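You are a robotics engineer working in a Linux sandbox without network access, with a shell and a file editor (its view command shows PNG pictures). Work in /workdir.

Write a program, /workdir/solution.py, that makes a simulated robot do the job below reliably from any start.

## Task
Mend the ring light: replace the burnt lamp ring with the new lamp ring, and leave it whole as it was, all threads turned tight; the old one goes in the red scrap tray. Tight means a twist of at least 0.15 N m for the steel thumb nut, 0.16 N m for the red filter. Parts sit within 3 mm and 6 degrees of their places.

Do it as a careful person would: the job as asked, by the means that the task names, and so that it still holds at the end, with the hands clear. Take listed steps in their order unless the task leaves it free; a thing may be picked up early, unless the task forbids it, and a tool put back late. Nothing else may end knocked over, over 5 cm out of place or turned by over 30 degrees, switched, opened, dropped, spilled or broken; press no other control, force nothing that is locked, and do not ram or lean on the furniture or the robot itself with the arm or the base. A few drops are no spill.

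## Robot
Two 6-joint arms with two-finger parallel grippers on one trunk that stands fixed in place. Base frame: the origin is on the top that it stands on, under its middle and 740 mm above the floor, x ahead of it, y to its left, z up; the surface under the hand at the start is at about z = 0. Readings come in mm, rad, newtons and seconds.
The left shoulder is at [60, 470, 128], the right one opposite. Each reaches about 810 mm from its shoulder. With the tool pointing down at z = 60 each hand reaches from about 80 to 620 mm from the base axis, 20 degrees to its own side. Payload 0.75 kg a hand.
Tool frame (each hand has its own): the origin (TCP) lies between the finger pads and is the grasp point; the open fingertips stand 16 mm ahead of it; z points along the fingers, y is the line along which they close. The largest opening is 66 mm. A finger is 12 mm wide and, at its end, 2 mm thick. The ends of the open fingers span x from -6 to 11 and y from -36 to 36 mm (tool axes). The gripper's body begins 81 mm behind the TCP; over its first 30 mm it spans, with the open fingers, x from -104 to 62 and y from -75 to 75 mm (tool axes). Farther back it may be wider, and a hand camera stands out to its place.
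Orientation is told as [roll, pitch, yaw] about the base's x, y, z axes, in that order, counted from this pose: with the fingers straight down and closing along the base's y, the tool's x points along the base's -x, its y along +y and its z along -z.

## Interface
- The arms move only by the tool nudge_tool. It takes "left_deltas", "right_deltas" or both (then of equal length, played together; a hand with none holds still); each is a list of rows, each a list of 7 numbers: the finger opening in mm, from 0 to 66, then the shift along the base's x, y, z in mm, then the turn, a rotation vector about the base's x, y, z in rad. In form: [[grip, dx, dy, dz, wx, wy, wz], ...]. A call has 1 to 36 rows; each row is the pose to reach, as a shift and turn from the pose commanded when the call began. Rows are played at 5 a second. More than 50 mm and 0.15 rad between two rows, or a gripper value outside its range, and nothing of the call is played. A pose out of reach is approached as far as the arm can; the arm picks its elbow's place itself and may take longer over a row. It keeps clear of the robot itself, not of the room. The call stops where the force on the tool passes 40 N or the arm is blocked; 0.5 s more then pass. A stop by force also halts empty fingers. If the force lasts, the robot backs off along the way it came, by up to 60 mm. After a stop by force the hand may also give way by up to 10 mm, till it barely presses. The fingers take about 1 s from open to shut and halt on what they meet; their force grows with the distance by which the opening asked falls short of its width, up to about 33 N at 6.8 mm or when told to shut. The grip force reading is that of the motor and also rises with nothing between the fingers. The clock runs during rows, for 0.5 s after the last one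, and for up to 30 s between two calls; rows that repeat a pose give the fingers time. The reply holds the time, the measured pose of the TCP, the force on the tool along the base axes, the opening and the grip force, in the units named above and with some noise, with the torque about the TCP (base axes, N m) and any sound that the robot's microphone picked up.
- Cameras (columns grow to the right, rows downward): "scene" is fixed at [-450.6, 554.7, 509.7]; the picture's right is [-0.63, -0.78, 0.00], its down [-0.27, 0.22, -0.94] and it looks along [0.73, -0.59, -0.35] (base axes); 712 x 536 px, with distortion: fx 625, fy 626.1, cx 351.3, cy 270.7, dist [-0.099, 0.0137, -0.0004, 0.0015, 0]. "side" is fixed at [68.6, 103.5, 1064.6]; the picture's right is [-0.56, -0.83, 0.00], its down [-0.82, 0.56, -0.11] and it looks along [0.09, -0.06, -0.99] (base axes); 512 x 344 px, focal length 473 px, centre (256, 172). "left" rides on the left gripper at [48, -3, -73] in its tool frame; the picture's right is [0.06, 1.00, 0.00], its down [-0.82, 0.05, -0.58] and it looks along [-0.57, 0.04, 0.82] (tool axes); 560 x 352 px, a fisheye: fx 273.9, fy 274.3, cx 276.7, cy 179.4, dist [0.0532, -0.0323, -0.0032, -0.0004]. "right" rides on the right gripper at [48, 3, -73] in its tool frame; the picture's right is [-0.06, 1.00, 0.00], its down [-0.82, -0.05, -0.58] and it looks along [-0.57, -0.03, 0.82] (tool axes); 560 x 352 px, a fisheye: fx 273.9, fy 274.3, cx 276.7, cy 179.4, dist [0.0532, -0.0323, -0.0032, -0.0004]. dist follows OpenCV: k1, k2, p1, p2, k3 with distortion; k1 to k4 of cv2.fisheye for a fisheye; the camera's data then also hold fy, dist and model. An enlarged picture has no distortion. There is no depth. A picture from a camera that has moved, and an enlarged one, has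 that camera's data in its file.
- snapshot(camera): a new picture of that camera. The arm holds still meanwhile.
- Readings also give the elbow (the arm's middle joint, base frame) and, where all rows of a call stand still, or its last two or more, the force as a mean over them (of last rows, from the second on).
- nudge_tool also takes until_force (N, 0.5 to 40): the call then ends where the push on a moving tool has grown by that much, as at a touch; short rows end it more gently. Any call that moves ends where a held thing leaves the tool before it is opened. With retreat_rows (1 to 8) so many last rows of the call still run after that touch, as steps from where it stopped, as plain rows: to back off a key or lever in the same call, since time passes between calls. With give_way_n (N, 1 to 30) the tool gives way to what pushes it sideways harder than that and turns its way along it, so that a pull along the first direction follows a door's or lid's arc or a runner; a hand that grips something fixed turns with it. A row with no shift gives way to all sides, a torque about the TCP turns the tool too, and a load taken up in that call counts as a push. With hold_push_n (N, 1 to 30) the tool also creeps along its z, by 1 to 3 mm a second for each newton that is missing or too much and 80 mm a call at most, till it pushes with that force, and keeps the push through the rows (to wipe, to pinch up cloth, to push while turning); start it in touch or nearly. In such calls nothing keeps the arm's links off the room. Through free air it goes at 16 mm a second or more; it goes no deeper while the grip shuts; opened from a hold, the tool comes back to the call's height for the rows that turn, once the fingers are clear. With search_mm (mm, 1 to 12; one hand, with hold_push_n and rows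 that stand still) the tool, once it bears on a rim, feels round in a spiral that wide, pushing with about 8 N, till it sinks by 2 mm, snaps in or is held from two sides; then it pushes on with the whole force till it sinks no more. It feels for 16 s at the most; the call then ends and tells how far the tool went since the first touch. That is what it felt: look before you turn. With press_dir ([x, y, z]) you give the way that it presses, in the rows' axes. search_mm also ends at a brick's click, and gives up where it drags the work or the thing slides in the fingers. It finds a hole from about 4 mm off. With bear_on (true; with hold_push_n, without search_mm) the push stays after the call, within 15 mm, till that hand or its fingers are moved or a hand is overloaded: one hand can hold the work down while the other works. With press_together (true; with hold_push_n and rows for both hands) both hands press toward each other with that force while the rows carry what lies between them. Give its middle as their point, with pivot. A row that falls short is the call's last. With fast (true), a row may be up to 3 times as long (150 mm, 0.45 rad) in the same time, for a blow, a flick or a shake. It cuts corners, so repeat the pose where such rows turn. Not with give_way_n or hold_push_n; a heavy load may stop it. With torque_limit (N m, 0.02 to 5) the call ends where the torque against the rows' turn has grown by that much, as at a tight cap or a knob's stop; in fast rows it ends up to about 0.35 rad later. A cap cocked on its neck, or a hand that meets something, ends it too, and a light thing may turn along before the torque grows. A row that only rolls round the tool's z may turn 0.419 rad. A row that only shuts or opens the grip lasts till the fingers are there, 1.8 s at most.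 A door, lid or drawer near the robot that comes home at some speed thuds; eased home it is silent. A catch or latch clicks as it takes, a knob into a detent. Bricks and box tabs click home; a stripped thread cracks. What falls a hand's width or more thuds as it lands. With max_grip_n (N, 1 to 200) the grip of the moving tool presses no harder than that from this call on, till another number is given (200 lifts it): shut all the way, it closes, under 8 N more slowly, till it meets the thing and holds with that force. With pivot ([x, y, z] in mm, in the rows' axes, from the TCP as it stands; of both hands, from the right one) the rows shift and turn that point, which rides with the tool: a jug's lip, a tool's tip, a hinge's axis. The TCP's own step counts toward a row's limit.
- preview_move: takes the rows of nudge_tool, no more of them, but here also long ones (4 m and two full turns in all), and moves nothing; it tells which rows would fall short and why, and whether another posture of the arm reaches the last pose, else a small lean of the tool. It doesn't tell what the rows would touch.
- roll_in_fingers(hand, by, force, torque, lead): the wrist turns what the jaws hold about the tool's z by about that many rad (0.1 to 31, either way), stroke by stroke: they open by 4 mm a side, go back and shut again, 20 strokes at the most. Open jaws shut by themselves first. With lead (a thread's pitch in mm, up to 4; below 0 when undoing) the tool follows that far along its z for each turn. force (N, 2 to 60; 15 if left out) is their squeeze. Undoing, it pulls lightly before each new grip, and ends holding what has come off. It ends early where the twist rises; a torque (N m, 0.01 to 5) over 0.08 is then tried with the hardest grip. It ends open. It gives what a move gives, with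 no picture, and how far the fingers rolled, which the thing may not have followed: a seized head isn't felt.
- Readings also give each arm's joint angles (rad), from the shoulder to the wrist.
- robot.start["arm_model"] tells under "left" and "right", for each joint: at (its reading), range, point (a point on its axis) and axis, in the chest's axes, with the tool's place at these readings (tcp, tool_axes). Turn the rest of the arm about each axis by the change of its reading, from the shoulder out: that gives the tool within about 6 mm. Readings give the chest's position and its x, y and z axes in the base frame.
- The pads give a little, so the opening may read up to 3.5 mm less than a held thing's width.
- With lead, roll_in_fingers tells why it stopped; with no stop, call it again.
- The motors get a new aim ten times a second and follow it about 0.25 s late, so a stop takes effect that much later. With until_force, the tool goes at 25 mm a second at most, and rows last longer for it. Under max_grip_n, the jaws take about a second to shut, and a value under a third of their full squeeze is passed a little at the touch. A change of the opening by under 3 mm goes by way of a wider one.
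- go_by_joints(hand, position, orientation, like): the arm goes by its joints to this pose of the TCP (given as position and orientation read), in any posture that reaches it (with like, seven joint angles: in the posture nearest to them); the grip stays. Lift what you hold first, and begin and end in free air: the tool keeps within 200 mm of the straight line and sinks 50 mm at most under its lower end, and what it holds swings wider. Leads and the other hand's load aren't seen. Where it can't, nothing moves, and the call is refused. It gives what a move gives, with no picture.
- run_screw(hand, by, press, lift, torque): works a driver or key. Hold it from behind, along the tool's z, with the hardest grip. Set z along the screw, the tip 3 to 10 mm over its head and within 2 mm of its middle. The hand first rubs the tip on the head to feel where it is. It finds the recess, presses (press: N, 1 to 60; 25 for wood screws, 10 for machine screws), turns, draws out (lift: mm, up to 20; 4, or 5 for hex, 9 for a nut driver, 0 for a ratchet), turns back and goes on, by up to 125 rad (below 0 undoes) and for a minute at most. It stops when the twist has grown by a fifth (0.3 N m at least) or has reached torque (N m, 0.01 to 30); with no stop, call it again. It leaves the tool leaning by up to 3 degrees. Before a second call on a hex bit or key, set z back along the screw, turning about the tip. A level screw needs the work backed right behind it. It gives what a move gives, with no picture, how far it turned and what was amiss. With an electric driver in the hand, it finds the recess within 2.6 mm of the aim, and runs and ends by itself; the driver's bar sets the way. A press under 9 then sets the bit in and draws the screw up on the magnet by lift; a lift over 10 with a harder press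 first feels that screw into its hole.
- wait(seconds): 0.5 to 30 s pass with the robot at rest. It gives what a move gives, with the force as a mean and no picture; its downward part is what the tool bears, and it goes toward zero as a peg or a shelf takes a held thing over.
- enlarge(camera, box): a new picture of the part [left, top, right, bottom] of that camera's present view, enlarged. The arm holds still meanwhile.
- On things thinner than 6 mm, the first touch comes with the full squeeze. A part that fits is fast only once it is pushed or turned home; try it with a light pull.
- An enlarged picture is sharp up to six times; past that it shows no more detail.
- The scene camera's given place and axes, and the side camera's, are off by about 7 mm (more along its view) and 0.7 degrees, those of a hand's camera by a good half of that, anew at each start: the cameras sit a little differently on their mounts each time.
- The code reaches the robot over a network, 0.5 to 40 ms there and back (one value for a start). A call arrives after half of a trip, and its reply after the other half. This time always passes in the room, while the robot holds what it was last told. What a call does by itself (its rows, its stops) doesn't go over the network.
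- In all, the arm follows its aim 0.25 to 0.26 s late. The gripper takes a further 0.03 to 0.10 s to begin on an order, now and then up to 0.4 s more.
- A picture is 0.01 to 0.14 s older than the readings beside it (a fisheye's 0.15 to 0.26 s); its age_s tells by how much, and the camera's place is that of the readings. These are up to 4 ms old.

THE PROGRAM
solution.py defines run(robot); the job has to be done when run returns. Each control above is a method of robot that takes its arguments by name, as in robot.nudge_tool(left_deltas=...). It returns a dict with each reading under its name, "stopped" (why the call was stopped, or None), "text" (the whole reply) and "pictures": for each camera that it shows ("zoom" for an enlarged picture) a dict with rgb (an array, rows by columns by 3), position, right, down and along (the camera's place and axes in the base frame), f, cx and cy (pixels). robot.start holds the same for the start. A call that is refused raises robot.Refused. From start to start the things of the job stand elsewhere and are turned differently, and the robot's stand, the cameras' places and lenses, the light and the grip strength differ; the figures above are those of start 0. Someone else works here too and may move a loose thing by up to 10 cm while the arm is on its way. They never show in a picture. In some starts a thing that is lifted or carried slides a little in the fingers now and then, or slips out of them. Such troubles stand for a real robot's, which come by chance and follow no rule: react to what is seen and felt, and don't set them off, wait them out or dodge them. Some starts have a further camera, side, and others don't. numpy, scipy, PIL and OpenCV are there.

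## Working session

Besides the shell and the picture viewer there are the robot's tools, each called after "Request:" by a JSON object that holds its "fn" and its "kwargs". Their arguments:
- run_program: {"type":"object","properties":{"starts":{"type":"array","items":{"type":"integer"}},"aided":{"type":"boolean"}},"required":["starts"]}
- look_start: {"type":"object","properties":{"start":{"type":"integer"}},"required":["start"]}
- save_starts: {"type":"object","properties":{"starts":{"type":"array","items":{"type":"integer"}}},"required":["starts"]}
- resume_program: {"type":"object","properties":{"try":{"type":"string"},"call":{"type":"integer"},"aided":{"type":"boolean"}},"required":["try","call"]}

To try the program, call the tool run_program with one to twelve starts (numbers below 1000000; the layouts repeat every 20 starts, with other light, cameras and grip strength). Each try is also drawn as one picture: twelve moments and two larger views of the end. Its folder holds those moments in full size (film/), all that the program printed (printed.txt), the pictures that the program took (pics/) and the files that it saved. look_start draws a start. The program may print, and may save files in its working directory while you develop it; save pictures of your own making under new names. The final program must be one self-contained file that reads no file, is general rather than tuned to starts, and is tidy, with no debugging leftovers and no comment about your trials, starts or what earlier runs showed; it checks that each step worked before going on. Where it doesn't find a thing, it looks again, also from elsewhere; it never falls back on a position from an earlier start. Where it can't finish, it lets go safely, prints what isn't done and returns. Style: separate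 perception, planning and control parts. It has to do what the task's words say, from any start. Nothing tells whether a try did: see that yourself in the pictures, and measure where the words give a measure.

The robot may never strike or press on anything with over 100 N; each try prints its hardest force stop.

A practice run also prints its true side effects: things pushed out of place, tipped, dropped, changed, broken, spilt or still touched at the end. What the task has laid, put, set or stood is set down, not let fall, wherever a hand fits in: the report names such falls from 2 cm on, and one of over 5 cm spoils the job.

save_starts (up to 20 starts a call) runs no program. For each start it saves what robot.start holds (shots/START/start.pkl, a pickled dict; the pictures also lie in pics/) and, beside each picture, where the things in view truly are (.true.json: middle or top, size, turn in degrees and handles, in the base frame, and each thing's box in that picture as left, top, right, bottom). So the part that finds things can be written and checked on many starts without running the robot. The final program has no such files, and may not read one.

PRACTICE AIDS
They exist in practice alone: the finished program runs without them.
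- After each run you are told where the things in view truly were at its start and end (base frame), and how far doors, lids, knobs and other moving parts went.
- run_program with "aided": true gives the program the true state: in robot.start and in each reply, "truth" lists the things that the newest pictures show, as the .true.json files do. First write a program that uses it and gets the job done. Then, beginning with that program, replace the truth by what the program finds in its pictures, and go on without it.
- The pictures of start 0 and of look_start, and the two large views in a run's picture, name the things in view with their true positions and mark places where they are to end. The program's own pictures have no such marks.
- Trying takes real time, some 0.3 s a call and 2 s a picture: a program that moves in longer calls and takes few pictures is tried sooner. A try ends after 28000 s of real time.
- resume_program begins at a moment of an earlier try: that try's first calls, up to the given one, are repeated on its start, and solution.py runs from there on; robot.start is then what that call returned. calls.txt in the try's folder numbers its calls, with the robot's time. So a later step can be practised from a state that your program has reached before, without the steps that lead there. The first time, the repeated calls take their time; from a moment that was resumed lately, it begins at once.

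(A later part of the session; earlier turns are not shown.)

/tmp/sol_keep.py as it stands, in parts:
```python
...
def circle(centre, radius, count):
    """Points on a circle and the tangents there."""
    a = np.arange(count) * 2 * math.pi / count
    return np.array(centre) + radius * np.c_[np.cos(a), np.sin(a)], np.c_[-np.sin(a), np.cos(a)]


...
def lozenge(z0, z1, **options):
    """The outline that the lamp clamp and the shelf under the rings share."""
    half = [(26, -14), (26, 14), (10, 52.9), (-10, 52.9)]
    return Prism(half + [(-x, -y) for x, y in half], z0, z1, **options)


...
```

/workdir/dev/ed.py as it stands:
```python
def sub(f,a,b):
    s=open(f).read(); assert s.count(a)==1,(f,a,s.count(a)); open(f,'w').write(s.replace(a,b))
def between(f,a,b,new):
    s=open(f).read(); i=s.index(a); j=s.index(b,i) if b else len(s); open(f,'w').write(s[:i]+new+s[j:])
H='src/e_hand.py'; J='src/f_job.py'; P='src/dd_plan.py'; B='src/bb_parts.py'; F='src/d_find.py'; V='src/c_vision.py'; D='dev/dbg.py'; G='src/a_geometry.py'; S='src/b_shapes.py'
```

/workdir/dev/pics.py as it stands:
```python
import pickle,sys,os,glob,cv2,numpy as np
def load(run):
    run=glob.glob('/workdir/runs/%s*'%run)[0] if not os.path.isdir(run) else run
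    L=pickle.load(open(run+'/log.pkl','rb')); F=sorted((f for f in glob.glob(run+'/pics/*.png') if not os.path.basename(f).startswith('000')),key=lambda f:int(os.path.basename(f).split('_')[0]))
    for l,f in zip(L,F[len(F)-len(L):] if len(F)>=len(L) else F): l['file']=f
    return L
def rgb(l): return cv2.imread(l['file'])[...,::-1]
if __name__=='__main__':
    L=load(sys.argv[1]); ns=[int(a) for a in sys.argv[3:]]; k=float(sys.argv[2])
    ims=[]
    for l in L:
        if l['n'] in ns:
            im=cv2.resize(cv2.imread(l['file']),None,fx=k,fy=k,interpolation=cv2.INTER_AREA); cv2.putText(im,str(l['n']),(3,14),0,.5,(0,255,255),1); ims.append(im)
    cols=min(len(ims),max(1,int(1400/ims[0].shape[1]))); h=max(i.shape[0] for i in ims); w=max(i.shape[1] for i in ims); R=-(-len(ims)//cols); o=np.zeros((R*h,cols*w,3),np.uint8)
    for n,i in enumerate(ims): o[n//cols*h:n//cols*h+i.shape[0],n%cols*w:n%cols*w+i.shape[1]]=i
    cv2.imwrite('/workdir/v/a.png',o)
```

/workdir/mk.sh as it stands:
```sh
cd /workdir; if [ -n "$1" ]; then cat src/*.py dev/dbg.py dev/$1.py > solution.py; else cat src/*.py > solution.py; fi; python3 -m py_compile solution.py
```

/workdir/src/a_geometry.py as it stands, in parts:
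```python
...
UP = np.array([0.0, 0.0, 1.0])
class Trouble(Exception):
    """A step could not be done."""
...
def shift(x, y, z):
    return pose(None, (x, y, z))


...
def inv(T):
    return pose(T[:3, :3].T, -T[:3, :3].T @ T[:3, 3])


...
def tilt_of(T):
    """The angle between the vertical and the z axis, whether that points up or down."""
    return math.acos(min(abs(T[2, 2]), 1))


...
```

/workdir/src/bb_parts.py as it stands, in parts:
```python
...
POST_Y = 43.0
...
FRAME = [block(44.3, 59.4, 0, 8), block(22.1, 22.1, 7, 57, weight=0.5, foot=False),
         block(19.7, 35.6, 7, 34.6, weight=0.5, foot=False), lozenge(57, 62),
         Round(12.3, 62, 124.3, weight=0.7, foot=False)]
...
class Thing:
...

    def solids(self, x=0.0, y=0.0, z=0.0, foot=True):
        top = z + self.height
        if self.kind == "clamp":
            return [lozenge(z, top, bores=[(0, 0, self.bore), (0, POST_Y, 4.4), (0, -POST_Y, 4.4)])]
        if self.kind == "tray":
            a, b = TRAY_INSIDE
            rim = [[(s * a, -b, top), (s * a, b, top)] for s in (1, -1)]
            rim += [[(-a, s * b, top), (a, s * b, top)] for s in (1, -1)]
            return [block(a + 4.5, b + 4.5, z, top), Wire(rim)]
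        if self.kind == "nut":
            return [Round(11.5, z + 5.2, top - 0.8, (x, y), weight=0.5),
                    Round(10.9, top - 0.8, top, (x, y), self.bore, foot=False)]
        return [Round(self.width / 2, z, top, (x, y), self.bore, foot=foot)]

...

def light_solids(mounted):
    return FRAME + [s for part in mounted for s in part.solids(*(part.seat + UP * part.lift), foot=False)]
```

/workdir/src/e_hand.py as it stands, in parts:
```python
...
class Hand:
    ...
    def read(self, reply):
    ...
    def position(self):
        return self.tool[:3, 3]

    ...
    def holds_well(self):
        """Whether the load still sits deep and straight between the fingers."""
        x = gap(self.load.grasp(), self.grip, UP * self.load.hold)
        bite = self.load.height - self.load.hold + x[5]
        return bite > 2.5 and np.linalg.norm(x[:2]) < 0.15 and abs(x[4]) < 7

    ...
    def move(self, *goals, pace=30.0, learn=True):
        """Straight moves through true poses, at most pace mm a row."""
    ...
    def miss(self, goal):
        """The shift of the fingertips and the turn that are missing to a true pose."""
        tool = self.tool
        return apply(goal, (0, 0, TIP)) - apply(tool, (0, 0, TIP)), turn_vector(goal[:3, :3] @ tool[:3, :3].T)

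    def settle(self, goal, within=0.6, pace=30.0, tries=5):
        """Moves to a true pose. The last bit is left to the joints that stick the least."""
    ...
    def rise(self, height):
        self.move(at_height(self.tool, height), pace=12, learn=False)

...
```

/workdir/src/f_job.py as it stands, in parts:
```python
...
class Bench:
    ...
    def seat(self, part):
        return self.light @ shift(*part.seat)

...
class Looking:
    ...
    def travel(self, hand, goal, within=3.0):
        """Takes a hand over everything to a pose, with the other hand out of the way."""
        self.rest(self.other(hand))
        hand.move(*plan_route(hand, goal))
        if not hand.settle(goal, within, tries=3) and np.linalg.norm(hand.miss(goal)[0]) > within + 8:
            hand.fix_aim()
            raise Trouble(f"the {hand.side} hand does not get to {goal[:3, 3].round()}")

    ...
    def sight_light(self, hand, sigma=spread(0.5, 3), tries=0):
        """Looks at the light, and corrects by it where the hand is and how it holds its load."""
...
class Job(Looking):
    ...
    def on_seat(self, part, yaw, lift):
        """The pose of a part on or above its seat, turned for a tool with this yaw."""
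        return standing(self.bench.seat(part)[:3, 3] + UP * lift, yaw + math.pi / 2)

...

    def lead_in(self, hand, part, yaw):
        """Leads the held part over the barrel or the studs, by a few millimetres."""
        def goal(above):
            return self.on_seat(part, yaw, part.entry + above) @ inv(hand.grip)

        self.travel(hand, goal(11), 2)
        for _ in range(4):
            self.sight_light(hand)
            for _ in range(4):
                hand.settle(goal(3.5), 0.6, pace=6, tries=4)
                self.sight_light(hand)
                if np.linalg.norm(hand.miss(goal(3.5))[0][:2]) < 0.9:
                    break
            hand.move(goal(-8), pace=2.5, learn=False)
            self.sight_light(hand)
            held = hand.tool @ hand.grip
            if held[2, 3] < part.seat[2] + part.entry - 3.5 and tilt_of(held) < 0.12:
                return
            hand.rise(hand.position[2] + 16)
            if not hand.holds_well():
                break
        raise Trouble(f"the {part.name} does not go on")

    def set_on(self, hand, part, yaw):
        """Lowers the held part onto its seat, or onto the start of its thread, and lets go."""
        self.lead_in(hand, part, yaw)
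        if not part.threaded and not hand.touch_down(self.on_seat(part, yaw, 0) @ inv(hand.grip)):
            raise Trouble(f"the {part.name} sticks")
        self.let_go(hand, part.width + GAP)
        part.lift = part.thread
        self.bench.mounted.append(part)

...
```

```bash
cd /workdir; python3 - <<'E'
exec(open('dev/ed.py').read())
sub(B,'''    def solids(self, x=0.0, y=0.0, z=0.0, foot=True):
        top = z + self.height
        if self.kind == "clamp":
            return [lozenge(z, top, bores=[(0, 0, self.bore), (0, POST_Y, 4.4), (0, -POST_Y, 4.4)])]
''','''    def solids(self, x=0.0, y=0.0, z=0.0, foot=True, clamp_weight=1.0):
        top = z + self.height
        if self.kind == "clamp":
            bores = [(0, 0, self.bore), (0, POST_Y, 4.4), (0, -POST_Y, 4.4)]
            return [lozenge(z, top, bores=bores, weight=clamp_weight)]
''')
between(B,'def light_solids(mounted):',None,'''def light_solids(mounted):
    """The light with these parts on it. The clamp has play on the studs, so its edges tell little."""
    return FRAME + [solid for part in mounted for solid in
                    part.solids(*(part.seat + UP * part.lift), foot=False, clamp_weight=0.15)]


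''')
between(J,'    def lead_in(self','    def set_on(self','''    def lead_in(self, hand, part, yaw):
        """Leads the held part over the barrel or the studs, by a few millimetres.

        If it bears on their ends again and again, it is tried a little to each side.
        """
        def goal(above, aside=(0, 0)):
            return shift(*aside, 0) @ self.on_seat(part, yaw, part.entry + above) @ inv(hand.grip)

        self.travel(hand, goal(11), 2)
        for aside in ((0, 0), (0, 0), *circle((0, 0), 1.3, 4)[0]):
            self.sight_light(hand)
            for _ in range(4):
                hand.settle(goal(3.5, aside), 0.6, pace=6, tries=4)
                self.sight_light(hand)
                if np.linalg.norm(hand.miss(goal(3.5, aside))[0][:2]) < 0.9:
                    break
            hand.move(goal(-8, aside), pace=2.5, learn=False)
            self.sight_light(hand)
            held = hand.tool @ hand.grip
            if held[2, 3] < part.seat[2] + part.entry - 3.5 and tilt_of(held) < 0.12:
                return
            hand.rise(hand.position[2] + 16)
            if not hand.holds_well():
                break
        raise Trouble(f"the {part.name} does not go on")

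''')
E
sh mk.sh full; tail -5 src/bb_parts.py | cat -A | tail -4
```

```text
    return FRAME + [solid for part in mounted for solid in$
                    part.solids(*(part.seat + UP * part.lift), foot=False, clamp_weight=0.15)]$
$
$
```

Request:
{"fn": "run_program", "kwargs": {"starts": [83,86,87,88,89,90,91,92,93,94,95,96], "aided": true}}

```text
start 83: the program ran to its end; ended at 1585 s after 830 calls; force stops 0; side effects: none; picture: runs/025_start83/film.png
truly, at the start (base frame, mm): lamp ring middle [153.0, -113.0, 7.0], turned -78.0 degrees; reflector ring middle [310.0, 30.0, 82.0], turned -90.0 degrees; diffuser ring middle [310.0, 30.0, 93.0], turned -90.0 degrees; polariser ring middle [310.0, 30.0, 103.0], turned -90.0 degrees; lamp clamp middle [310.0, 30.0, 113.0], turned -90.0 degrees; steel thumb nut middle [310.0, 73.0, 125.0], turned -90.0 degrees; steel thumb nut middle [310.0, -13.0, 125.0], turned -90.0 degrees; red filter middle [310.0, 30.0, 124.0], turned -90.0 degrees; burnt lamp ring middle [310.0, 30.0, 69.0], turned -90.0 degrees; red scrap tray top [280.0, -270.0, 4.0], turned -90.0 degrees; scrap tray middle [280.0, -270.0, 14.0], turned -90.0 degrees; ring light leaflet middle [573.0, -62.0, 133.0], turned -93.0 degrees
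truly, at the end (base frame, mm): lamp ring middle [311.0, 30.0, 69.0], turned -158.0 degrees; reflector ring middle [311.0, 30.0, 82.0], turned -100.0 degrees; diffuser ring middle [310.0, 29.0, 93.0], turned -89.0 degrees; polariser ring middle [311.0, 30.0, 103.0], turned -90.0 degrees; lamp clamp middle [311.0, 30.0, 113.0], turned -90.0 degrees; steel thumb nut middle [335.0, 103.0, 12.0], turned -101.0 degrees; steel thumb nut middle [413.0, -91.0, 8.0], turned 65.0 degrees; red filter middle [409.0, 155.0, 7.0], turned -65.0 degrees; burnt lamp ring middle [283.0, -269.0, 11.0], turned -30.0 degrees; red scrap tray top [280.0, -270.0, 4.0], turned -90.0 degrees; scrap tray middle [280.0, -270.0, 14.0], turned -90.0 degrees; notebook middle [600.0, 490.0, 7.0], turned -82.0 degrees
Amiss: stopped in row 11 (left hand): the held thing left the tool; the commanded pose is now the measured one.
Amiss: the left thumb nut was not found.
Amiss: no hand can get at the left thumb nut.
Amiss: no hand can get at the left thumb nut.
Amiss: no hand can get at the left thumb nut.
Amiss: no hand can get at the left thumb nut.
Amiss: no hand can get at the left thumb nut.
Not done: put on the left thumb nut; put on the right thumb nut; put on the red filter.

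start 86: the program ran to its end; ended at 1352 s after 766 calls; force stops 0; side effects: none; picture: runs/025_start86/film.png
truly, at the start (base frame, mm): lamp ring middle [177.0, 14.0, 7.0], turned -29.0 degrees; reflector ring middle [260.0, 80.0, 82.0], turned -90.0 degrees; diffuser ring middle [260.0, 80.0, 93.0], turned -90.0 degrees; polariser ring middle [260.0, 80.0, 103.0], turned -90.0 degrees; lamp clamp middle [260.0, 80.0, 113.0], turned -90.0 degrees; steel thumb nut middle [260.0, 123.0, 125.0], turned -90.0 degrees; steel thumb nut middle [260.0, 37.0, 125.0], turned -90.0 degrees; red filter middle [260.0, 80.0, 124.0], turned -90.0 degrees; burnt lamp ring middle [260.0, 80.0, 69.0], turned -90.0 degrees; red scrap tray top [230.0, -220.0, 4.0], turned -90.0 degrees; ring light leaflet middle [477.0, 67.0, 133.0], turned -85.0 degrees; scrap tray middle [230.0, -220.0, 14.0], turned -90.0 degrees
truly, at the end (base frame, mm): lamp ring middle [260.0, 80.0, 69.0], turned -98.0 degrees; reflector ring middle [261.0, 80.0, 82.0], turned -89.0 degrees; diffuser ring middle [261.0, 79.0, 93.0], turned -79.0 degrees; polariser ring middle [260.0, 79.0, 103.0], turned -80.0 degrees; lamp clamp middle [260.0, 79.0, 113.0], turned -90.0 degrees; steel thumb nut middle [260.0, 123.0, 125.0], turned 174.0 degrees; steel thumb nut middle [260.0, 37.0, 125.0], turned 170.0 degrees; red filter middle [260.0, 80.0, 124.0], turned -78.0 degrees; burnt lamp ring middle [227.0, -220.0, 11.0], turned 2.0 degrees; red scrap tray top [230.0, -220.0, 4.0], turned -90.0 degrees; scrap tray middle [230.0, -220.0, 14.0], turned -90.0 degrees; notebook middle [550.0, 540.0, 7.0], turned -82.0 degrees; pen pot middle [600.0, -420.0, 49.0], turned -90.0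 degrees; ring light leaflet middle [477.0, 67.0, 133.0], turned -85.0 degrees
The ring light is mended.

start 87: the program ran to its end; ended at 1392 s after 834 calls; force stops 0; side effects: none; picture: runs/025_start87/film.png
truly, at the start (base frame, mm): lamp ring middle [323.0, -118.0, 7.0], turned -15.0 degrees; reflector ring middle [360.0, 30.0, 82.0], turned -90.0 degrees; diffuser ring middle [360.0, 30.0, 93.0], turned -90.0 degrees; polariser ring middle [360.0, 30.0, 103.0], turned -90.0 degrees; lamp clamp middle [360.0, 30.0, 113.0], turned -90.0 degrees; steel thumb nut middle [360.0, 73.0, 125.0], turned -90.0 degrees; steel thumb nut middle [360.0, -13.0, 125.0], turned -90.0 degrees; red filter middle [360.0, 30.0, 124.0], turned -90.0 degrees; burnt lamp ring middle [360.0, 30.0, 69.0], turned -90.0 degrees; red scrap tray top [259.0, 2.0, 4.0], turned -87.0 degrees; scrap tray middle [259.0, 2.0, 14.0], turned -87.0 degrees; ring light leaflet middle [545.0, -26.0, 133.0], turned -103.0 degrees
truly, at the end (base frame, mm): lamp ring middle [360.0, 29.0, 69.0], turned -175.0 degrees; reflector ring middle [361.0, 30.0, 82.0], turned -90.0 degrees; diffuser ring middle [361.0, 30.0, 93.0], turned -90.0 degrees; polariser ring middle [360.0, 30.0, 103.0], turned -90.0 degrees; lamp clamp middle [360.0, 29.0, 113.0], turned -90.0 degrees; steel thumb nut middle [360.0, 73.0, 125.0], turned 146.0 degrees; steel thumb nut middle [360.0, -13.0, 125.0], turned 169.0 degrees; red filter middle [360.0, 30.0, 124.0], turned -53.0 degrees; burnt lamp ring middle [264.0, 9.0, 11.0], turned -149.0 degrees; red scrap tray top [259.0, 2.0, 4.0], turned -87.0 degrees; notebook middle [650.0, 490.0, 7.0], turned -82.0 degrees
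The ring light is mended.

start 88: the program ran to its end; ended at 1637 s after 973 calls; force stops 0; side effects: none; picture: runs/025_start88/film.png
truly, at the start (base frame, mm): lamp ring middle [279.0, -201.0, 7.0], turned -133.0 degrees; reflector ring middle [360.0, -20.0, 82.0], turned -90.0 degrees; diffuser ring middle [360.0, -20.0, 93.0], turned -90.0 degrees; polariser ring middle [360.0, -20.0, 103.0], turned -90.0 degrees; lamp clamp middle [360.0, -20.0, 113.0], turned -90.0 degrees; steel thumb nut middle [360.0, 23.0, 125.0], turned -90.0 degrees; steel thumb nut middle [360.0, -63.0, 125.0], turned -90.0 degrees; red filter middle [360.0, -20.0, 124.0], turned -90.0 degrees; burnt lamp ring middle [360.0, -20.0, 69.0], turned -90.0 degrees; red scrap tray top [330.0, -320.0, 4.0], turned -90.0 degrees; scrap tray middle [330.0, -320.0, 14.0], turned -90.0 degrees; notebook middle [650.0, 440.0, 7.0], turned -82.0 degrees
truly, at the end (base frame, mm): lamp ring middle [359.0, -20.0, 69.0], turned -134.0 degrees; reflector ring middle [359.0, -19.0, 82.0], turned -89.0 degrees; diffuser ring middle [361.0, -20.0, 93.0], turned 124.0 degrees; polariser ring middle [360.0, -21.0, 103.0], turned -83.0 degrees; lamp clamp middle [360.0, -21.0, 113.0], turned -90.0 degrees; steel thumb nut middle [360.0, 23.0, 125.0], turned 124.0 degrees; steel thumb nut middle [360.0, -63.0, 125.0], turned 53.0 degrees; red filter middle [360.0, -20.0, 124.0], turned -54.0 degrees; burnt lamp ring middle [331.0, -316.0, 11.0], turned -30.0 degrees; red scrap tray top [330.0, -320.0, 4.0], turned -90.0 degrees; scrap tray middle [330.0, -320.0, 14.0], turned -90.0 degrees
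Amiss: stopped in row 9 (right hand): the held thing left the tool; the commanded pose is now the measured one.
Amiss: stopped in row 1 (right hand): the held thing left the tool; the commanded pose is now the measured one.
The ring light is mended.

start 89: the program ran to its end; ended at 1324 s after 795 calls; force stops 0; side effects: none; picture: runs/025_start89/film.png
truly, at the start (base frame, mm): lamp ring middle [214.0, 16.0, 7.0], turned -73.0 degrees; reflector ring middle [360.0, 80.0, 82.0], turned -90.0 degrees; diffuser ring middle [360.0, 80.0, 93.0], turned -90.0 degrees; polariser ring middle [360.0, 80.0, 103.0], turned -90.0 degrees; lamp clamp middle [360.0, 80.0, 113.0], turned -90.0 degrees; steel thumb nut middle [360.0, 123.0, 125.0], turned -90.0 degrees; steel thumb nut middle [360.0, 37.0, 125.0], turned -90.0 degrees; red filter middle [360.0, 80.0, 124.0], turned -90.0 degrees; burnt lamp ring middle [360.0, 80.0, 69.0], turned -90.0 degrees; red scrap tray top [403.0, -71.0, 4.0], turned 27.0 degrees; scrap tray middle [403.0, -71.0, 14.0], turned 27.0 degrees; ring light leaflet middle [653.0, 151.0, 133.0], turned -86.0 degrees
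truly, at the end (base frame, mm): lamp ring middle [360.0, 79.0, 69.0], turned -73.0 degrees; reflector ring middle [361.0, 80.0, 82.0], turned -100.0 degrees; diffuser ring middle [360.0, 79.0, 93.0], turned -86.0 degrees; polariser ring middle [360.0, 79.0, 103.0], turned -89.0 degrees; lamp clamp middle [360.0, 79.0, 113.0], turned -90.0 degrees; steel thumb nut middle [360.0, 123.0, 125.0], turned 121.0 degrees; steel thumb nut middle [360.0, 37.0, 125.0], turned 150.0 degrees; red filter middle [360.0, 80.0, 124.0], turned -87.0 degrees; burnt lamp ring middle [403.0, -69.0, 11.0], turned -91.0 degrees; red scrap tray top [403.0, -71.0, 4.0], turned 27.0 degrees; pen pot middle [700.0, -420.0, 49.0], turned -90.0 degrees
The ring light is mended.

start 90: the program ran to its end; ended at 1282 s after 729 calls; force stops 0; side effects: none; picture: runs/025_start90/film.png
truly, at the start (base frame, mm): lamp ring middle [81.0, -75.0, 7.0], turned -164.0 degrees; reflector ring middle [210.0, 80.0, 82.0], turned -90.0 degrees; diffuser ring middle [210.0, 80.0, 93.0], turned -90.0 degrees; polariser ring middle [210.0, 80.0, 103.0], turned -90.0 degrees; lamp clamp middle [210.0, 80.0, 113.0], turned -90.0 degrees; steel thumb nut middle [210.0, 123.0, 125.0], turned -90.0 degrees; steel thumb nut middle [210.0, 37.0, 125.0], turned -90.0 degrees; red filter middle [210.0, 80.0, 124.0], turned -90.0 degrees; burnt lamp ring middle [210.0, 80.0, 69.0], turned -90.0 degrees; red scrap tray top [246.0, -56.0, 4.0], turned -66.0 degrees; ring light leaflet middle [483.0, 190.0, 133.0], turned -84.0 degrees; scrap tray middle [246.0, -56.0, 14.0], turned -66.0 degrees
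truly, at the end (base frame, mm): lamp ring middle [211.0, 80.0, 69.0], turned 147.0 degrees; reflector ring middle [211.0, 80.0, 82.0], turned -89.0 degrees; diffuser ring middle [210.0, 79.0, 93.0], turned -88.0 degrees; polariser ring middle [211.0, 80.0, 103.0], turned -90.0 degrees; lamp clamp middle [210.0, 79.0, 113.0], turned -90.0 degrees; steel thumb nut middle [210.0, 123.0, 125.0], turned 169.0 degrees; steel thumb nut middle [210.0, 37.0, 125.0], turned 150.0 degrees; red filter middle [210.0, 80.0, 124.0], turned -74.0 degrees; burnt lamp ring middle [252.0, -63.0, 11.0], turned -150.0 degrees; red scrap tray top [246.0, -56.0, 4.0], turned -67.0 degrees; pen pot middle [550.0, -420.0, 49.0], turned -90.0 degrees; notebook middle [500.0, 540.0, 7.0], turned -82.0 degrees; ring light leaflet middle [483.0, 190.0, 133.0], turned -84.0 degrees; steel parts dish middle [520.0, -690.0, 21.0], turned -90.0 degrees; scrap tray middle [246.0, -56.0, 14.0], turned -67.0 degrees
The ring light is mended.

start 91: the program ran to its end; ended at 1446 s after 858 calls; force stops 0; side effects: none; picture: runs/025_start91/film.png
truly, at the start (base frame, mm): lamp ring middle [200.0, -213.0, 7.0], turned -46.0 degrees; reflector ring middle [360.0, 80.0, 82.0], turned -90.0 degrees; diffuser ring middle [360.0, 80.0, 93.0], turned -90.0 degrees; polariser ring middle [360.0, 80.0, 103.0], turned -90.0 degrees; lamp clamp middle [360.0, 80.0, 113.0], turned -90.0 degrees; steel thumb nut middle [360.0, 123.0, 125.0], turned -90.0 degrees; steel thumb nut middle [360.0, 37.0, 125.0], turned -90.0 degrees; red filter middle [360.0, 80.0, 124.0], turned -90.0 degrees; burnt lamp ring middle [360.0, 80.0, 69.0], turned -90.0 degrees; red scrap tray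 top [247.0, 74.0, 4.0], turned 7.0 degrees; scrap tray middle [247.0, 74.0, 14.0], turned 7.0 degrees; ring light leaflet middle [607.0, 148.0, 133.0], turned -89.0 degrees
truly, at the end (base frame, mm): lamp ring middle [361.0, 80.0, 69.0], turned -49.0 degrees; reflector ring middle [360.0, 79.0, 82.0], turned -90.0 degrees; diffuser ring middle [360.0, 79.0, 93.0], turned -59.0 degrees; polariser ring middle [361.0, 80.0, 103.0], turned -100.0 degrees; lamp clamp middle [361.0, 80.0, 113.0], turned -90.0 degrees; steel thumb nut middle [360.0, 123.0, 125.0], turned -167.0 degrees; steel thumb nut middle [360.0, 37.0, 125.0], turned 179.0 degrees; red filter middle [360.0, 80.0, 124.0], turned -79.0 degrees; burnt lamp ring middle [243.0, 74.0, 11.0], turned -86.0 degrees; red scrap tray top [247.0, 74.0, 4.0], turned 7.0 degrees; scrap tray middle [247.0, 74.0, 14.0], turned 7.0 degrees
The ring light is mended.

start 92: the program ran to its end; ended at 1374 s after 815 calls; force stops 0; side effects: none; picture: runs/025_start92/film.png
truly, at the start (base frame, mm): lamp ring middle [297.0, -68.0, 7.0], turned 87.0 degrees; reflector ring middle [260.0, 80.0, 82.0], turned -90.0 degrees; diffuser ring middle [260.0, 80.0, 93.0], turned -90.0 degrees; polariser ring middle [260.0, 80.0, 103.0], turned -90.0 degrees; lamp clamp middle [260.0, 80.0, 113.0], turned -90.0 degrees; steel thumb nut middle [260.0, 123.0, 125.0], turned -90.0 degrees; steel thumb nut middle [260.0, 37.0, 125.0], turned -90.0 degrees; red filter middle [260.0, 80.0, 124.0], turned -90.0 degrees; burnt lamp ring middle [260.0, 80.0, 69.0], turned -90.0 degrees; red scrap tray top [230.0, -220.0, 4.0], turned -90.0 degrees; ring light leaflet middle [529.0, 113.0, 133.0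], turned -87.0 degrees; scrap tray middle [230.0, -220.0, 14.0], turned -90.0 degrees
truly, at the end (base frame, mm): lamp ring middle [261.0, 80.0, 69.0], turned -62.0 degrees; reflector ring middle [260.0, 79.0, 82.0], turned -90.0 degrees; diffuser ring middle [261.0, 80.0, 93.0], turned -100.0 degrees; polariser ring middle [260.0, 79.0, 103.0], turned -80.0 degrees; lamp clamp middle [260.0, 79.0, 113.0], turned -90.0 degrees; steel thumb nut middle [260.0, 123.0, 125.0], turned -156.0 degrees; steel thumb nut middle [260.0, 37.0, 125.0], turned 167.0 degrees; red filter middle [260.0, 80.0, 124.0], turned -61.0 degrees; burnt lamp ring middle [227.0, -220.0, 11.0], turned 19.0 degrees; red scrap tray top [230.0, -220.0, 4.0], turned -90.0 degrees; scrap tray middle [230.0, -220.0, 14.0], turned -90.0 degrees; pen pot middle [600.0, -420.0, 49.0], turned -90.0 degrees; notebook middle [550.0, 540.0, 7.0], turned -82.0 degrees
The ring light is mended.

start 93: the program ran to its end; ended at 2958 s after 840 calls; force stops 0; side effects: none; picture: runs/025_start93/film.png
truly, at the start (base frame, mm): lamp ring middle [360.0, -178.0, 7.0], turned -91.0 degrees; reflector ring middle [260.0, -20.0, 82.0], turned -90.0 degrees; diffuser ring middle [260.0, -20.0, 93.0], turned -90.0 degrees; polariser ring middle [260.0, -20.0, 103.0], turned -90.0 degrees; lamp clamp middle [260.0, -20.0, 113.0], turned -90.0 degrees; steel thumb nut middle [260.0, 23.0, 125.0], turned -90.0 degrees; steel thumb nut middle [260.0, -63.0, 125.0], turned -90.0 degrees; red filter middle [260.0, -20.0, 124.0], turned -90.0 degrees; burnt lamp ring middle [260.0, -20.0, 69.0], turned -90.0 degrees; red scrap tray top [216.0, -227.0, 4.0], turned -99.0 degrees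; scrap tray middle [216.0, -227.0, 14.0], turned -99.0 degrees; notebook middle [550.0, 440.0, 7.0], turned -82.0 degrees; ring light leaflet middle [533.0, -23.0, 133.0], turned -96.0 degrees
truly, at the end (base frame, mm): lamp ring middle [360.0, -178.0, 7.0], turned -91.0 degrees; reflector ring middle [50.0, -182.0, 6.0], turned -91.0 degrees; diffuser ring middle [115.0, -43.0, 5.0], turned 149.0 degrees; polariser ring middle [120.0, 50.0, 5.0], turned -150.0 degrees; lamp clamp middle [336.0, -284.0, 4.0], turned -90.0 degrees; steel thumb nut middle [283.0, 137.0, 8.0], turned 101.0 degrees; steel thumb nut middle [376.0, -94.0, 8.0], turned 58.0 degrees; red filter middle [123.0, -134.0, 7.0], turned -48.0 degrees; burnt lamp ring middle [437.0, -299.0, 7.0], turned -20.0 degrees; red scrap tray top [216.0, -227.0, 4.0], turned -99.0 degrees; scrap tray middle [216.0, -227.0, 14.0], turned -99.0 degrees; notebook middle [550.0, 440.0, 7.0], turned -82.0 degrees; pen pot middle [600.0, -520.0, 49.0], turned -90.0 degrees
Amiss: the scrap tray was not found.
Amiss: the scrap tray was not found.
Amiss: the scrap tray was not found.
Amiss: the scrap tray was not found.
Amiss: the scrap tray was not found.
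Amiss: the scrap tray was not found.
Not done: put the burnt lamp ring in the tray; put on the new lamp ring; put on the reflector ring; put on the diffuser ring; put on the polariser ring; put on the lamp clamp; put on the left thumb nut; put on the right thumb nut; put on the red filter.

start 94: the program ran to its end; ended at 1315 s after 767 calls; force stops 0; side effects: none; picture: runs/025_start94/film.png
truly, at the start (base frame, mm): lamp ring middle [89.0, -94.0, 7.0], turned 161.0 degrees; reflector ring middle [310.0, 80.0, 82.0], turned -90.0 degrees; diffuser ring middle [310.0, 80.0, 93.0], turned -90.0 degrees; polariser ring middle [310.0, 80.0, 103.0], turned -90.0 degrees; lamp clamp middle [310.0, 80.0, 113.0], turned -90.0 degrees; steel thumb nut middle [310.0, 123.0, 125.0], turned -90.0 degrees; steel thumb nut middle [310.0, 37.0, 125.0], turned -90.0 degrees; red filter middle [310.0, 80.0, 124.0], turned -90.0 degrees; burnt lamp ring middle [310.0, 80.0, 69.0], turned -90.0 degrees; red scrap tray top [362.0, -64.0, 4.0], turned 21.0 degrees; scrap tray middle [362.0, -64.0, 14.0], turned 21.0 degrees; ring light leaflet middle [583.0, -11.0, 133.0], turned -85.0 degrees
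truly, at the end (base frame, mm): lamp ring middle [311.0, 80.0, 69.0], turned 130.0 degrees; reflector ring middle [311.0, 80.0, 82.0], turned -85.0 degrees; diffuser ring middle [311.0, 80.0, 93.0], turned -97.0 degrees; polariser ring middle [311.0, 80.0, 103.0], turned -79.0 degrees; lamp clamp middle [310.0, 79.0, 113.0], turned -90.0 degrees; steel thumb nut middle [310.0, 123.0, 125.0], turned -179.0 degrees; steel thumb nut middle [310.0, 37.0, 125.0], turned 168.0 degrees; red filter middle [310.0, 80.0, 124.0], turned -62.0 degrees; burnt lamp ring middle [361.0, -61.0, 11.0], turned -99.0 degrees; red scrap tray top [362.0, -64.0, 4.0], turned 21.0 degrees; pen pot middle [650.0, -420.0, 49.0], turned -90.0 degrees; notebook middle [600.0, 540.0, 7.0], turned -82.0 degrees
The ring light is mended.

start 95: the program ran to its end; ended at 1401 s after 796 calls; force stops 0; side effects: none; picture: runs/025_start95/film.png
truly, at the start (base frame, mm): lamp ring middle [74.0, 140.0, 7.0], turned -66.0 degrees; reflector ring middle [210.0, 30.0, 82.0], turned -90.0 degrees; diffuser ring middle [210.0, 30.0, 93.0], turned -90.0 degrees; polariser ring middle [210.0, 30.0, 103.0], turned -90.0 degrees; lamp clamp middle [210.0, 30.0, 113.0], turned -90.0 degrees; steel thumb nut middle [210.0, 73.0, 125.0], turned -90.0 degrees; steel thumb nut middle [210.0, -13.0, 125.0], turned -90.0 degrees; red filter middle [210.0, 30.0, 124.0], turned -90.0 degrees; burnt lamp ring middle [210.0, 30.0, 69.0], turned -90.0 degrees; red scrap tray top [180.0, -270.0, 4.0], turned -90.0 degrees; ring light leaflet middle [400.0, -35.0, 133.0], turned -87.0 degrees; scrap tray middle [180.0, -270.0, 14.0], turned -90.0 degrees
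truly, at the end (base frame, mm): lamp ring middle [211.0, 30.0, 69.0], turned -96.0 degrees; reflector ring middle [210.0, 29.0, 82.0], turned -100.0 degrees; diffuser ring middle [210.0, 29.0, 93.0], turned -89.0 degrees; polariser ring middle [210.0, 30.0, 103.0], turned -90.0 degrees; lamp clamp middle [210.0, 29.0, 113.0], turned 90.0 degrees; steel thumb nut middle [210.0, 73.0, 125.0], turned -51.0 degrees; steel thumb nut middle [210.0, -13.0, 125.0], turned 166.0 degrees; red filter middle [210.0, 30.0, 124.0], turned -63.0 degrees; burnt lamp ring middle [182.0, -272.0, 11.0], turned 150.0 degrees; red scrap tray top [180.0, -270.0, 4.0], turned -90.0 degrees; scrap tray middle [180.0, -270.0, 14.0], turned -90.0 degrees; pen pot middle [550.0, -470.0, 49.0], turned -90.0 degrees; notebook middle [500.0, 490.0, 7.0], turned -82.0 degrees
The ring light is mended.

start 96: the program ran to its end; ended at 1435 s after 823 calls; force stops 0; side effects: none; picture: runs/025_start96/film.png
truly, at the start (base frame, mm): lamp ring middle [212.0, -101.0, 7.0], turned 22.0 degrees; reflector ring middle [260.0, 30.0, 82.0], turned -90.0 degrees; diffuser ring middle [260.0, 30.0, 93.0], turned -90.0 degrees; polariser ring middle [260.0, 30.0, 103.0], turned -90.0 degrees; lamp clamp middle [260.0, 30.0, 113.0], turned -90.0 degrees; steel thumb nut middle [260.0, 73.0, 125.0], turned -90.0 degrees; steel thumb nut middle [260.0, -13.0, 125.0], turned -90.0 degrees; red filter middle [260.0, 30.0, 124.0], turned -90.0 degrees; burnt lamp ring middle [260.0, 30.0, 69.0], turned -90.0 degrees; red scrap tray top [230.0, -270.0, 4.0], turned -90.0 degrees; scrap tray middle [230.0, -270.0, 14.0], turned -90.0 degrees; notebook middle [550.0, 490.0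, 7.0], turned -82.0 degrees; ring light leaflet middle [465.0, 46.0, 133.0], turned -81.0 degrees
truly, at the end (base frame, mm): lamp ring middle [261.0, 30.0, 69.0], turned 12.0 degrees; reflector ring middle [259.0, 30.0, 82.0], turned -91.0 degrees; diffuser ring middle [260.0, 29.0, 93.0], turned -89.0 degrees; polariser ring middle [260.0, 29.0, 103.0], turned -70.0 degrees; lamp clamp middle [260.0, 29.0, 113.0], turned -90.0 degrees; steel thumb nut middle [260.0, 73.0, 125.0], turned -153.0 degrees; steel thumb nut middle [260.0, -13.0, 125.0], turned 161.0 degrees; red filter middle [260.0, 30.0, 124.0], turned -55.0 degrees; burnt lamp ring middle [228.0, -271.0, 11.0], turned -98.0 degrees; red scrap tray top [230.0, -270.0, 4.0], turned -90.0 degrees; scrap tray middle [230.0, -270.0, 14.0], turned -90.0 degrees; notebook middle [550.0, 490.0, 7.0], turned -82.0 degrees; pen pot middle [600.0, -470.0, 49.0], turned -90.0 degrees
The ring light is mended.
```

```bash
cd /workdir; grep -n "tray" runs/025_start93/log.txt | head -40 | cut -c1-200
```

```text
13:  15   36   find scrap tray None [([216.0, -227.0, 14.0], -99.0, 0)]
16:  17   46   find scrap tray None [([216.0, -227.0, 14.0], -99.0, 0)]
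18:  19   54   find scrap tray [ 226.1 -218.6    0. ]/178 [([216.0, -227.0, 14.0], -99.0, 0)]
27:  30   93   find scrap tray [ 224.4 -216.7    0. ]/173 [([216.0, -227.0, 14.0], -99.0, 0)]
29:  32  103   find scrap tray None [([216.0, -227.0, 14.0], -99.0, 0)]
292: 357  666   find scrap tray None [([216.0, -227.0, 14.0], -99.0, 0)]
293: 357  666   > search scrap tray
295: 359  674    find scrap tray None [([216.0, -227.0, 14.0], -99.0, 0)]
297: 361  684    find scrap tray None [([216.0, -227.0, 14.0], -99.0, 0)]
299: 363  696    find scrap tray None [([216.0, -227.0, 14.0], -99.0, 0)]
301: 365  709    find scrap tray [ 218.4 -216.2    0. ]/174 [([216.0, -227.0, 14.0], -99.0, 0)]
303: 367  720    find scrap tray None [([216.0, -227.0, 14.0], -99.0, 0)]
305: 369  730    find scrap tray None [([216.0, -227.0, 14.0], -99.0, 0)]
307: 371  743    find scrap tray None [([216.0, -227.0, 14.0], -99.0, 0)]
309: 373  756    find scrap tray [ 223.2 -218.1    0. ]/174 [([216.0, -227.0, 14.0], -99.0, 0)]
311: 375  765    find scrap tray None [([216.0, -227.0, 14.0], -99.0, 0)]
313: 377  775    find scrap tray None [([216.0, -227.0, 14.0], -99.0, 0)]
315: 379  787    find scrap tray [ 495.7 -112.4    0. ]/12 [([216.0, -227.0, 14.0], -99.0, 0)]
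317: 381  799    find scrap tray None [([216.0, -227.0, 14.0], -99.0, 0)]
319: 383  808    find scrap tray [ 223.6 -201.5    0. ]/174 [([216.0, -227.0, 14.0], -99.0, 0)]
321: 385  820    find scrap tray None [([216.0, -227.0, 14.0], -99.0, 0)]
323: 387  831    find scrap tray None [([216.0, -227.0, 14.0], -99.0, 0)]
325: 389  843    find scrap tray None [([216.0, -227.0, 14.0], -99.0, 0)]
327: 391  852    find scrap tray None [([216.0, -227.0, 14.0], -99.0, 0)]
329: 393  861    find scrap tray None [([216.0, -227.0, 14.0], -99.0, 0)]
331: 395  872    find scrap tray None [([216.0, -227.0, 14.0], -99.0, 0)]
333: 398  885    find scrap tray None [([216.0, -227.0, 14.0], -99.0, 0)]
335: 400  894    find scrap tray None [([216.0, -227.0, 14.0], -99.0, 0)]
337: 402  901    find scrap tray [ 224.7 -202.4    0. ]/84 [([216.0, -227.0, 14.0], -99.0, 0)]
339: 405  915    find scrap tray None [([216.0, -227.0, 14.0], -99.0, 0)]
341: 407  926    find scrap tray None [([216.0, -227.0, 14.0], -99.0, 0)]
343: 409  938    find scrap tray None [([216.0, -227.0, 14.0], -99.0, 0)]
346: 417  966    find scrap tray [ 213.2 -194.6    0. ]/84 [([216.0, -227.0, 14.0], -99.0, 0)]
348: 420  984    find scrap tray [ 260.1 -229.5    0. ]/83 [([216.0, -227.0, 14.0], -99.0, 0)]
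350: 422  994    find scrap tray None [([216.0, -227.0, 14.0], -99.0, 0)]
352: 424 1006    find scrap tray None [([216.0, -227.0, 14.0], -99.0, 0)]
354: 427 1023    find scrap tray None [([216.0, -227.0, 14.0], -99.0, 0)]
356: 429 1036    find scrap tray None [([216.0, -227.0, 14.0], -99.0, 0)]
357: 429 1036   ! search the scrap tray was not found
360: 429 1036   > search scrap tray
```

```bash
cd /workdir; grep -n -B14 -A40 "STOPPED" runs/025_start83/log.txt | cut -c1-200 | head -90
```

```text
160- 207  445    back 0.5 count 4.33 
161- 208  446    settle 0.9 True [-0.5  0.6 -1.5]
162- 209  450    roll -5.30 [313.9  73.8 142.6] yaw 93 w 22.1 F [  0.2  -0.6 -18.1] tw -0.02
163- 211  455    back 0.5 count 5.17 
164- 212  456    settle 0.9 True [ 0.2 -0.6  1.3]
165- 213  461    roll -5.30 [313.4  74.8 140.8] yaw 93 w 22.4 F [ -0.8   0.4 -18.3] tw 0.01
166- 215  466    back 0.8 count 6.02 
167- 217  468    settle 0.9 True [ 0.4 -0.1 -1.8]
168- 218  471    roll -1.13 [313.1  74.1 146.8] yaw -145 w 22.1 F [ 1.5 -2.8 -4.7] tw -0.01
169- 219  472    pull True 7.9 [-0.2 -0.4 -3.9]
170- 220  473   push [ 0.1 -0.3  1.6] [312.9  74.4 155.4] yaw -145 w 22.1 F [-0.8  2.2 -3.1] tw -0.01
171- 221  473   grip [ 0.  -0.  -0.  -0.  -1.1 -1.4] w 22.1 at [314.   75.8 135. ] [([309.0, 74.0, 143.0], -39.0, 1), ([413.0, -91.0, 8.0], 65.0, 0)]
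172- 221  473   sight 0.82 [ 0.1  0.2 -0.2  0.4  0.  -1.9]
173- 221  473  > park left [left]
174: 222  478   STOPPED stopped in row 11 (left hand): the held thing left the tool; the commanded pose is now the [-1.9, 5.0, -2.1] [-0.4, 0.1, -0.8] [218.9, 107.4, 169.2] [254.1, -436.2, 256.0]
175- 222  478   TEXT heard: thud
176- 222  478   ! move stopped in row 11 (left hand): the held thing left the tool; the commanded pose is now the measured one
177- 222  478  > clear_hands
178- 223  479  > locate left thumb nut
179- 225  482   travel left [313.9  74.1 170. ]/-88 [-1.5  2.7 -3.8] 
180- 227  483   sight 0.76 [-0.5  0.  -0.1  0.1  0.7  1.6]
181- 227  483   lift left thumb nut None  
182- 227  483   > search left thumb nut
183- 228  487    travel left [201.5 149.8 250. ]/-64 [-0.9  0.8 -1.4] 
184- 229  487    find left thumb nut [ 165.8 -110.7    0. ]/-0 [([335.0, 103.0, 12.0], -101.0, 90), ([413.0, -91.0, 8.0], 65.0, 0)]
185- 231  496    travel right [ 155.1 -154.4  200. ]/76 [ 1.1 -1.4  0. ] 
186- 232  496    find left thumb nut [ 160.3 -118.3    0. ]/-0 [([335.0, 103.0, 12.0], -101.0, 90), ([413.0, -91.0, 8.0], 65.0, 0)]
187- 233  499    travel right [ 127.  -133.5  200. ]/30 [ 0.9 -1.1 -0.5] 
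188- 234  499    find left thumb nut [ 160.  -115.3    0. ]/-0 [([335.0, 103.0, 12.0], -101.0, 90), ([413.0, -91.0, 8.0], 65.0, 0)]
189- 235  504    travel right [ 189.7 -148.8  200. ]/122 [ 0.7 -0.6 -0. ] 
190- 236  504    find left thumb nut [ 161.8 -116.4    0. ]/-0 [([335.0, 103.0, 12.0], -101.0, 90), ([413.0, -91.0, 8.0], 65.0, 0)]
191- 236  504  > take_off lamp clamp
192- 236  504   > approach left lamp clamp -1.54
193- 239  516    travel left [315.3  28.3 160. ]/-88 [-1.4 -0.5  2. ] 
194- 241  518    sight 0.75 [ 0.3  0.  -0.1 -0.2 -0.5 -0.3]
195- 243  521    settle 0.9 True [-0.8 -0.1 -0.5]
196- 244  521    sight 0.71 [ 0.  -0.   0.1  0.4  0.3 -0.1]
197- 245  522    settle 0.9 True [ 0.2 -0.7  1.7]
198- 247  526   push [-0.1  0.2  1. ] [315.3  28.7 155.5] yaw -89 w 51.1 F [-1.9  2.1 -2.8] tw -0.05
199- 248  526   grip [ 0.1 -0.1  0.2  0.1 -1.1  1.6] w 51.1 at [315.3  30.6 138.6] [([310.0, 30.0, 142.0], -90.0, 0)]
200- 248  526   sight 0.87 [ 0.  -0.  -0.1  0.3  0.8 -1.1]
201- 248  526  > park left [left]
202- 249  530   travel left [191.2  80.3 170. ]/-89 [0.4 0.5 2.5] 
203- 252  534   travel left [190.  128.3  62. ]/-89 [ 0.9 -1.3 -0.1] 
204- 253  534   grip [ 0.1 -0.1  0.2  0.1 -1.   1.5] w 51.1 at [189.1 131.3  45.1] [([188.0, 137.0, 46.0], -90.0, 0)]
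205- 255  537   push [ 0.9 -0.   0. ] [189.1 128.3  22. ] yaw -89 w 51.1 F [-0.6  2.1 -1.9] tw -0.04
206- 256  538   push [-0.9  0.6 -0.7] [190.9 127.7  20.7] yaw -88 w 51.1 F [0.1 0.1 0.2] tw -0.06
207- 257  539   push [-0.9  0.4 -2.2] [190.8 127.9  20.2] yaw -89 w 51.1 F [-0.3  0.5  1.8] tw -0.03
208- 258  540   push [-1.1  0.8 -4.1] [191.  127.5  20.1] yaw -89 w 51.1 F [ 1.1 -0.4  8.9] tw 0.03
209- 258  540   touch True 3.1 [ 1.1 -0.4  8.9]
210- 260  544   push [-0.6  1.4 -0.5] [191.5 126.4  62.5] yaw -89 w 63.2 F [ 1.2 -4.4  0.1] tw 0.00
211- 261  544   find lamp clamp [191.  128.7   0. ]/1 [([191.0, 135.0, 4.0], -90.0, 0)]
212- 261  544   lower_to [190. 130.   0.]/2 True
213- 261  544  > take_off polariser ring
214- 261  544   > approach left polariser ring -1.54
```

```bash
cd /workdir; python3 dev/pics.py 025_start93 0.6 15 17 30 32 357 359 361 363 365; cp v/a.png v/b.png; python3 dev/pics.py 025_start83 0.8 229 232 234 236
```

```text
(no output)
```

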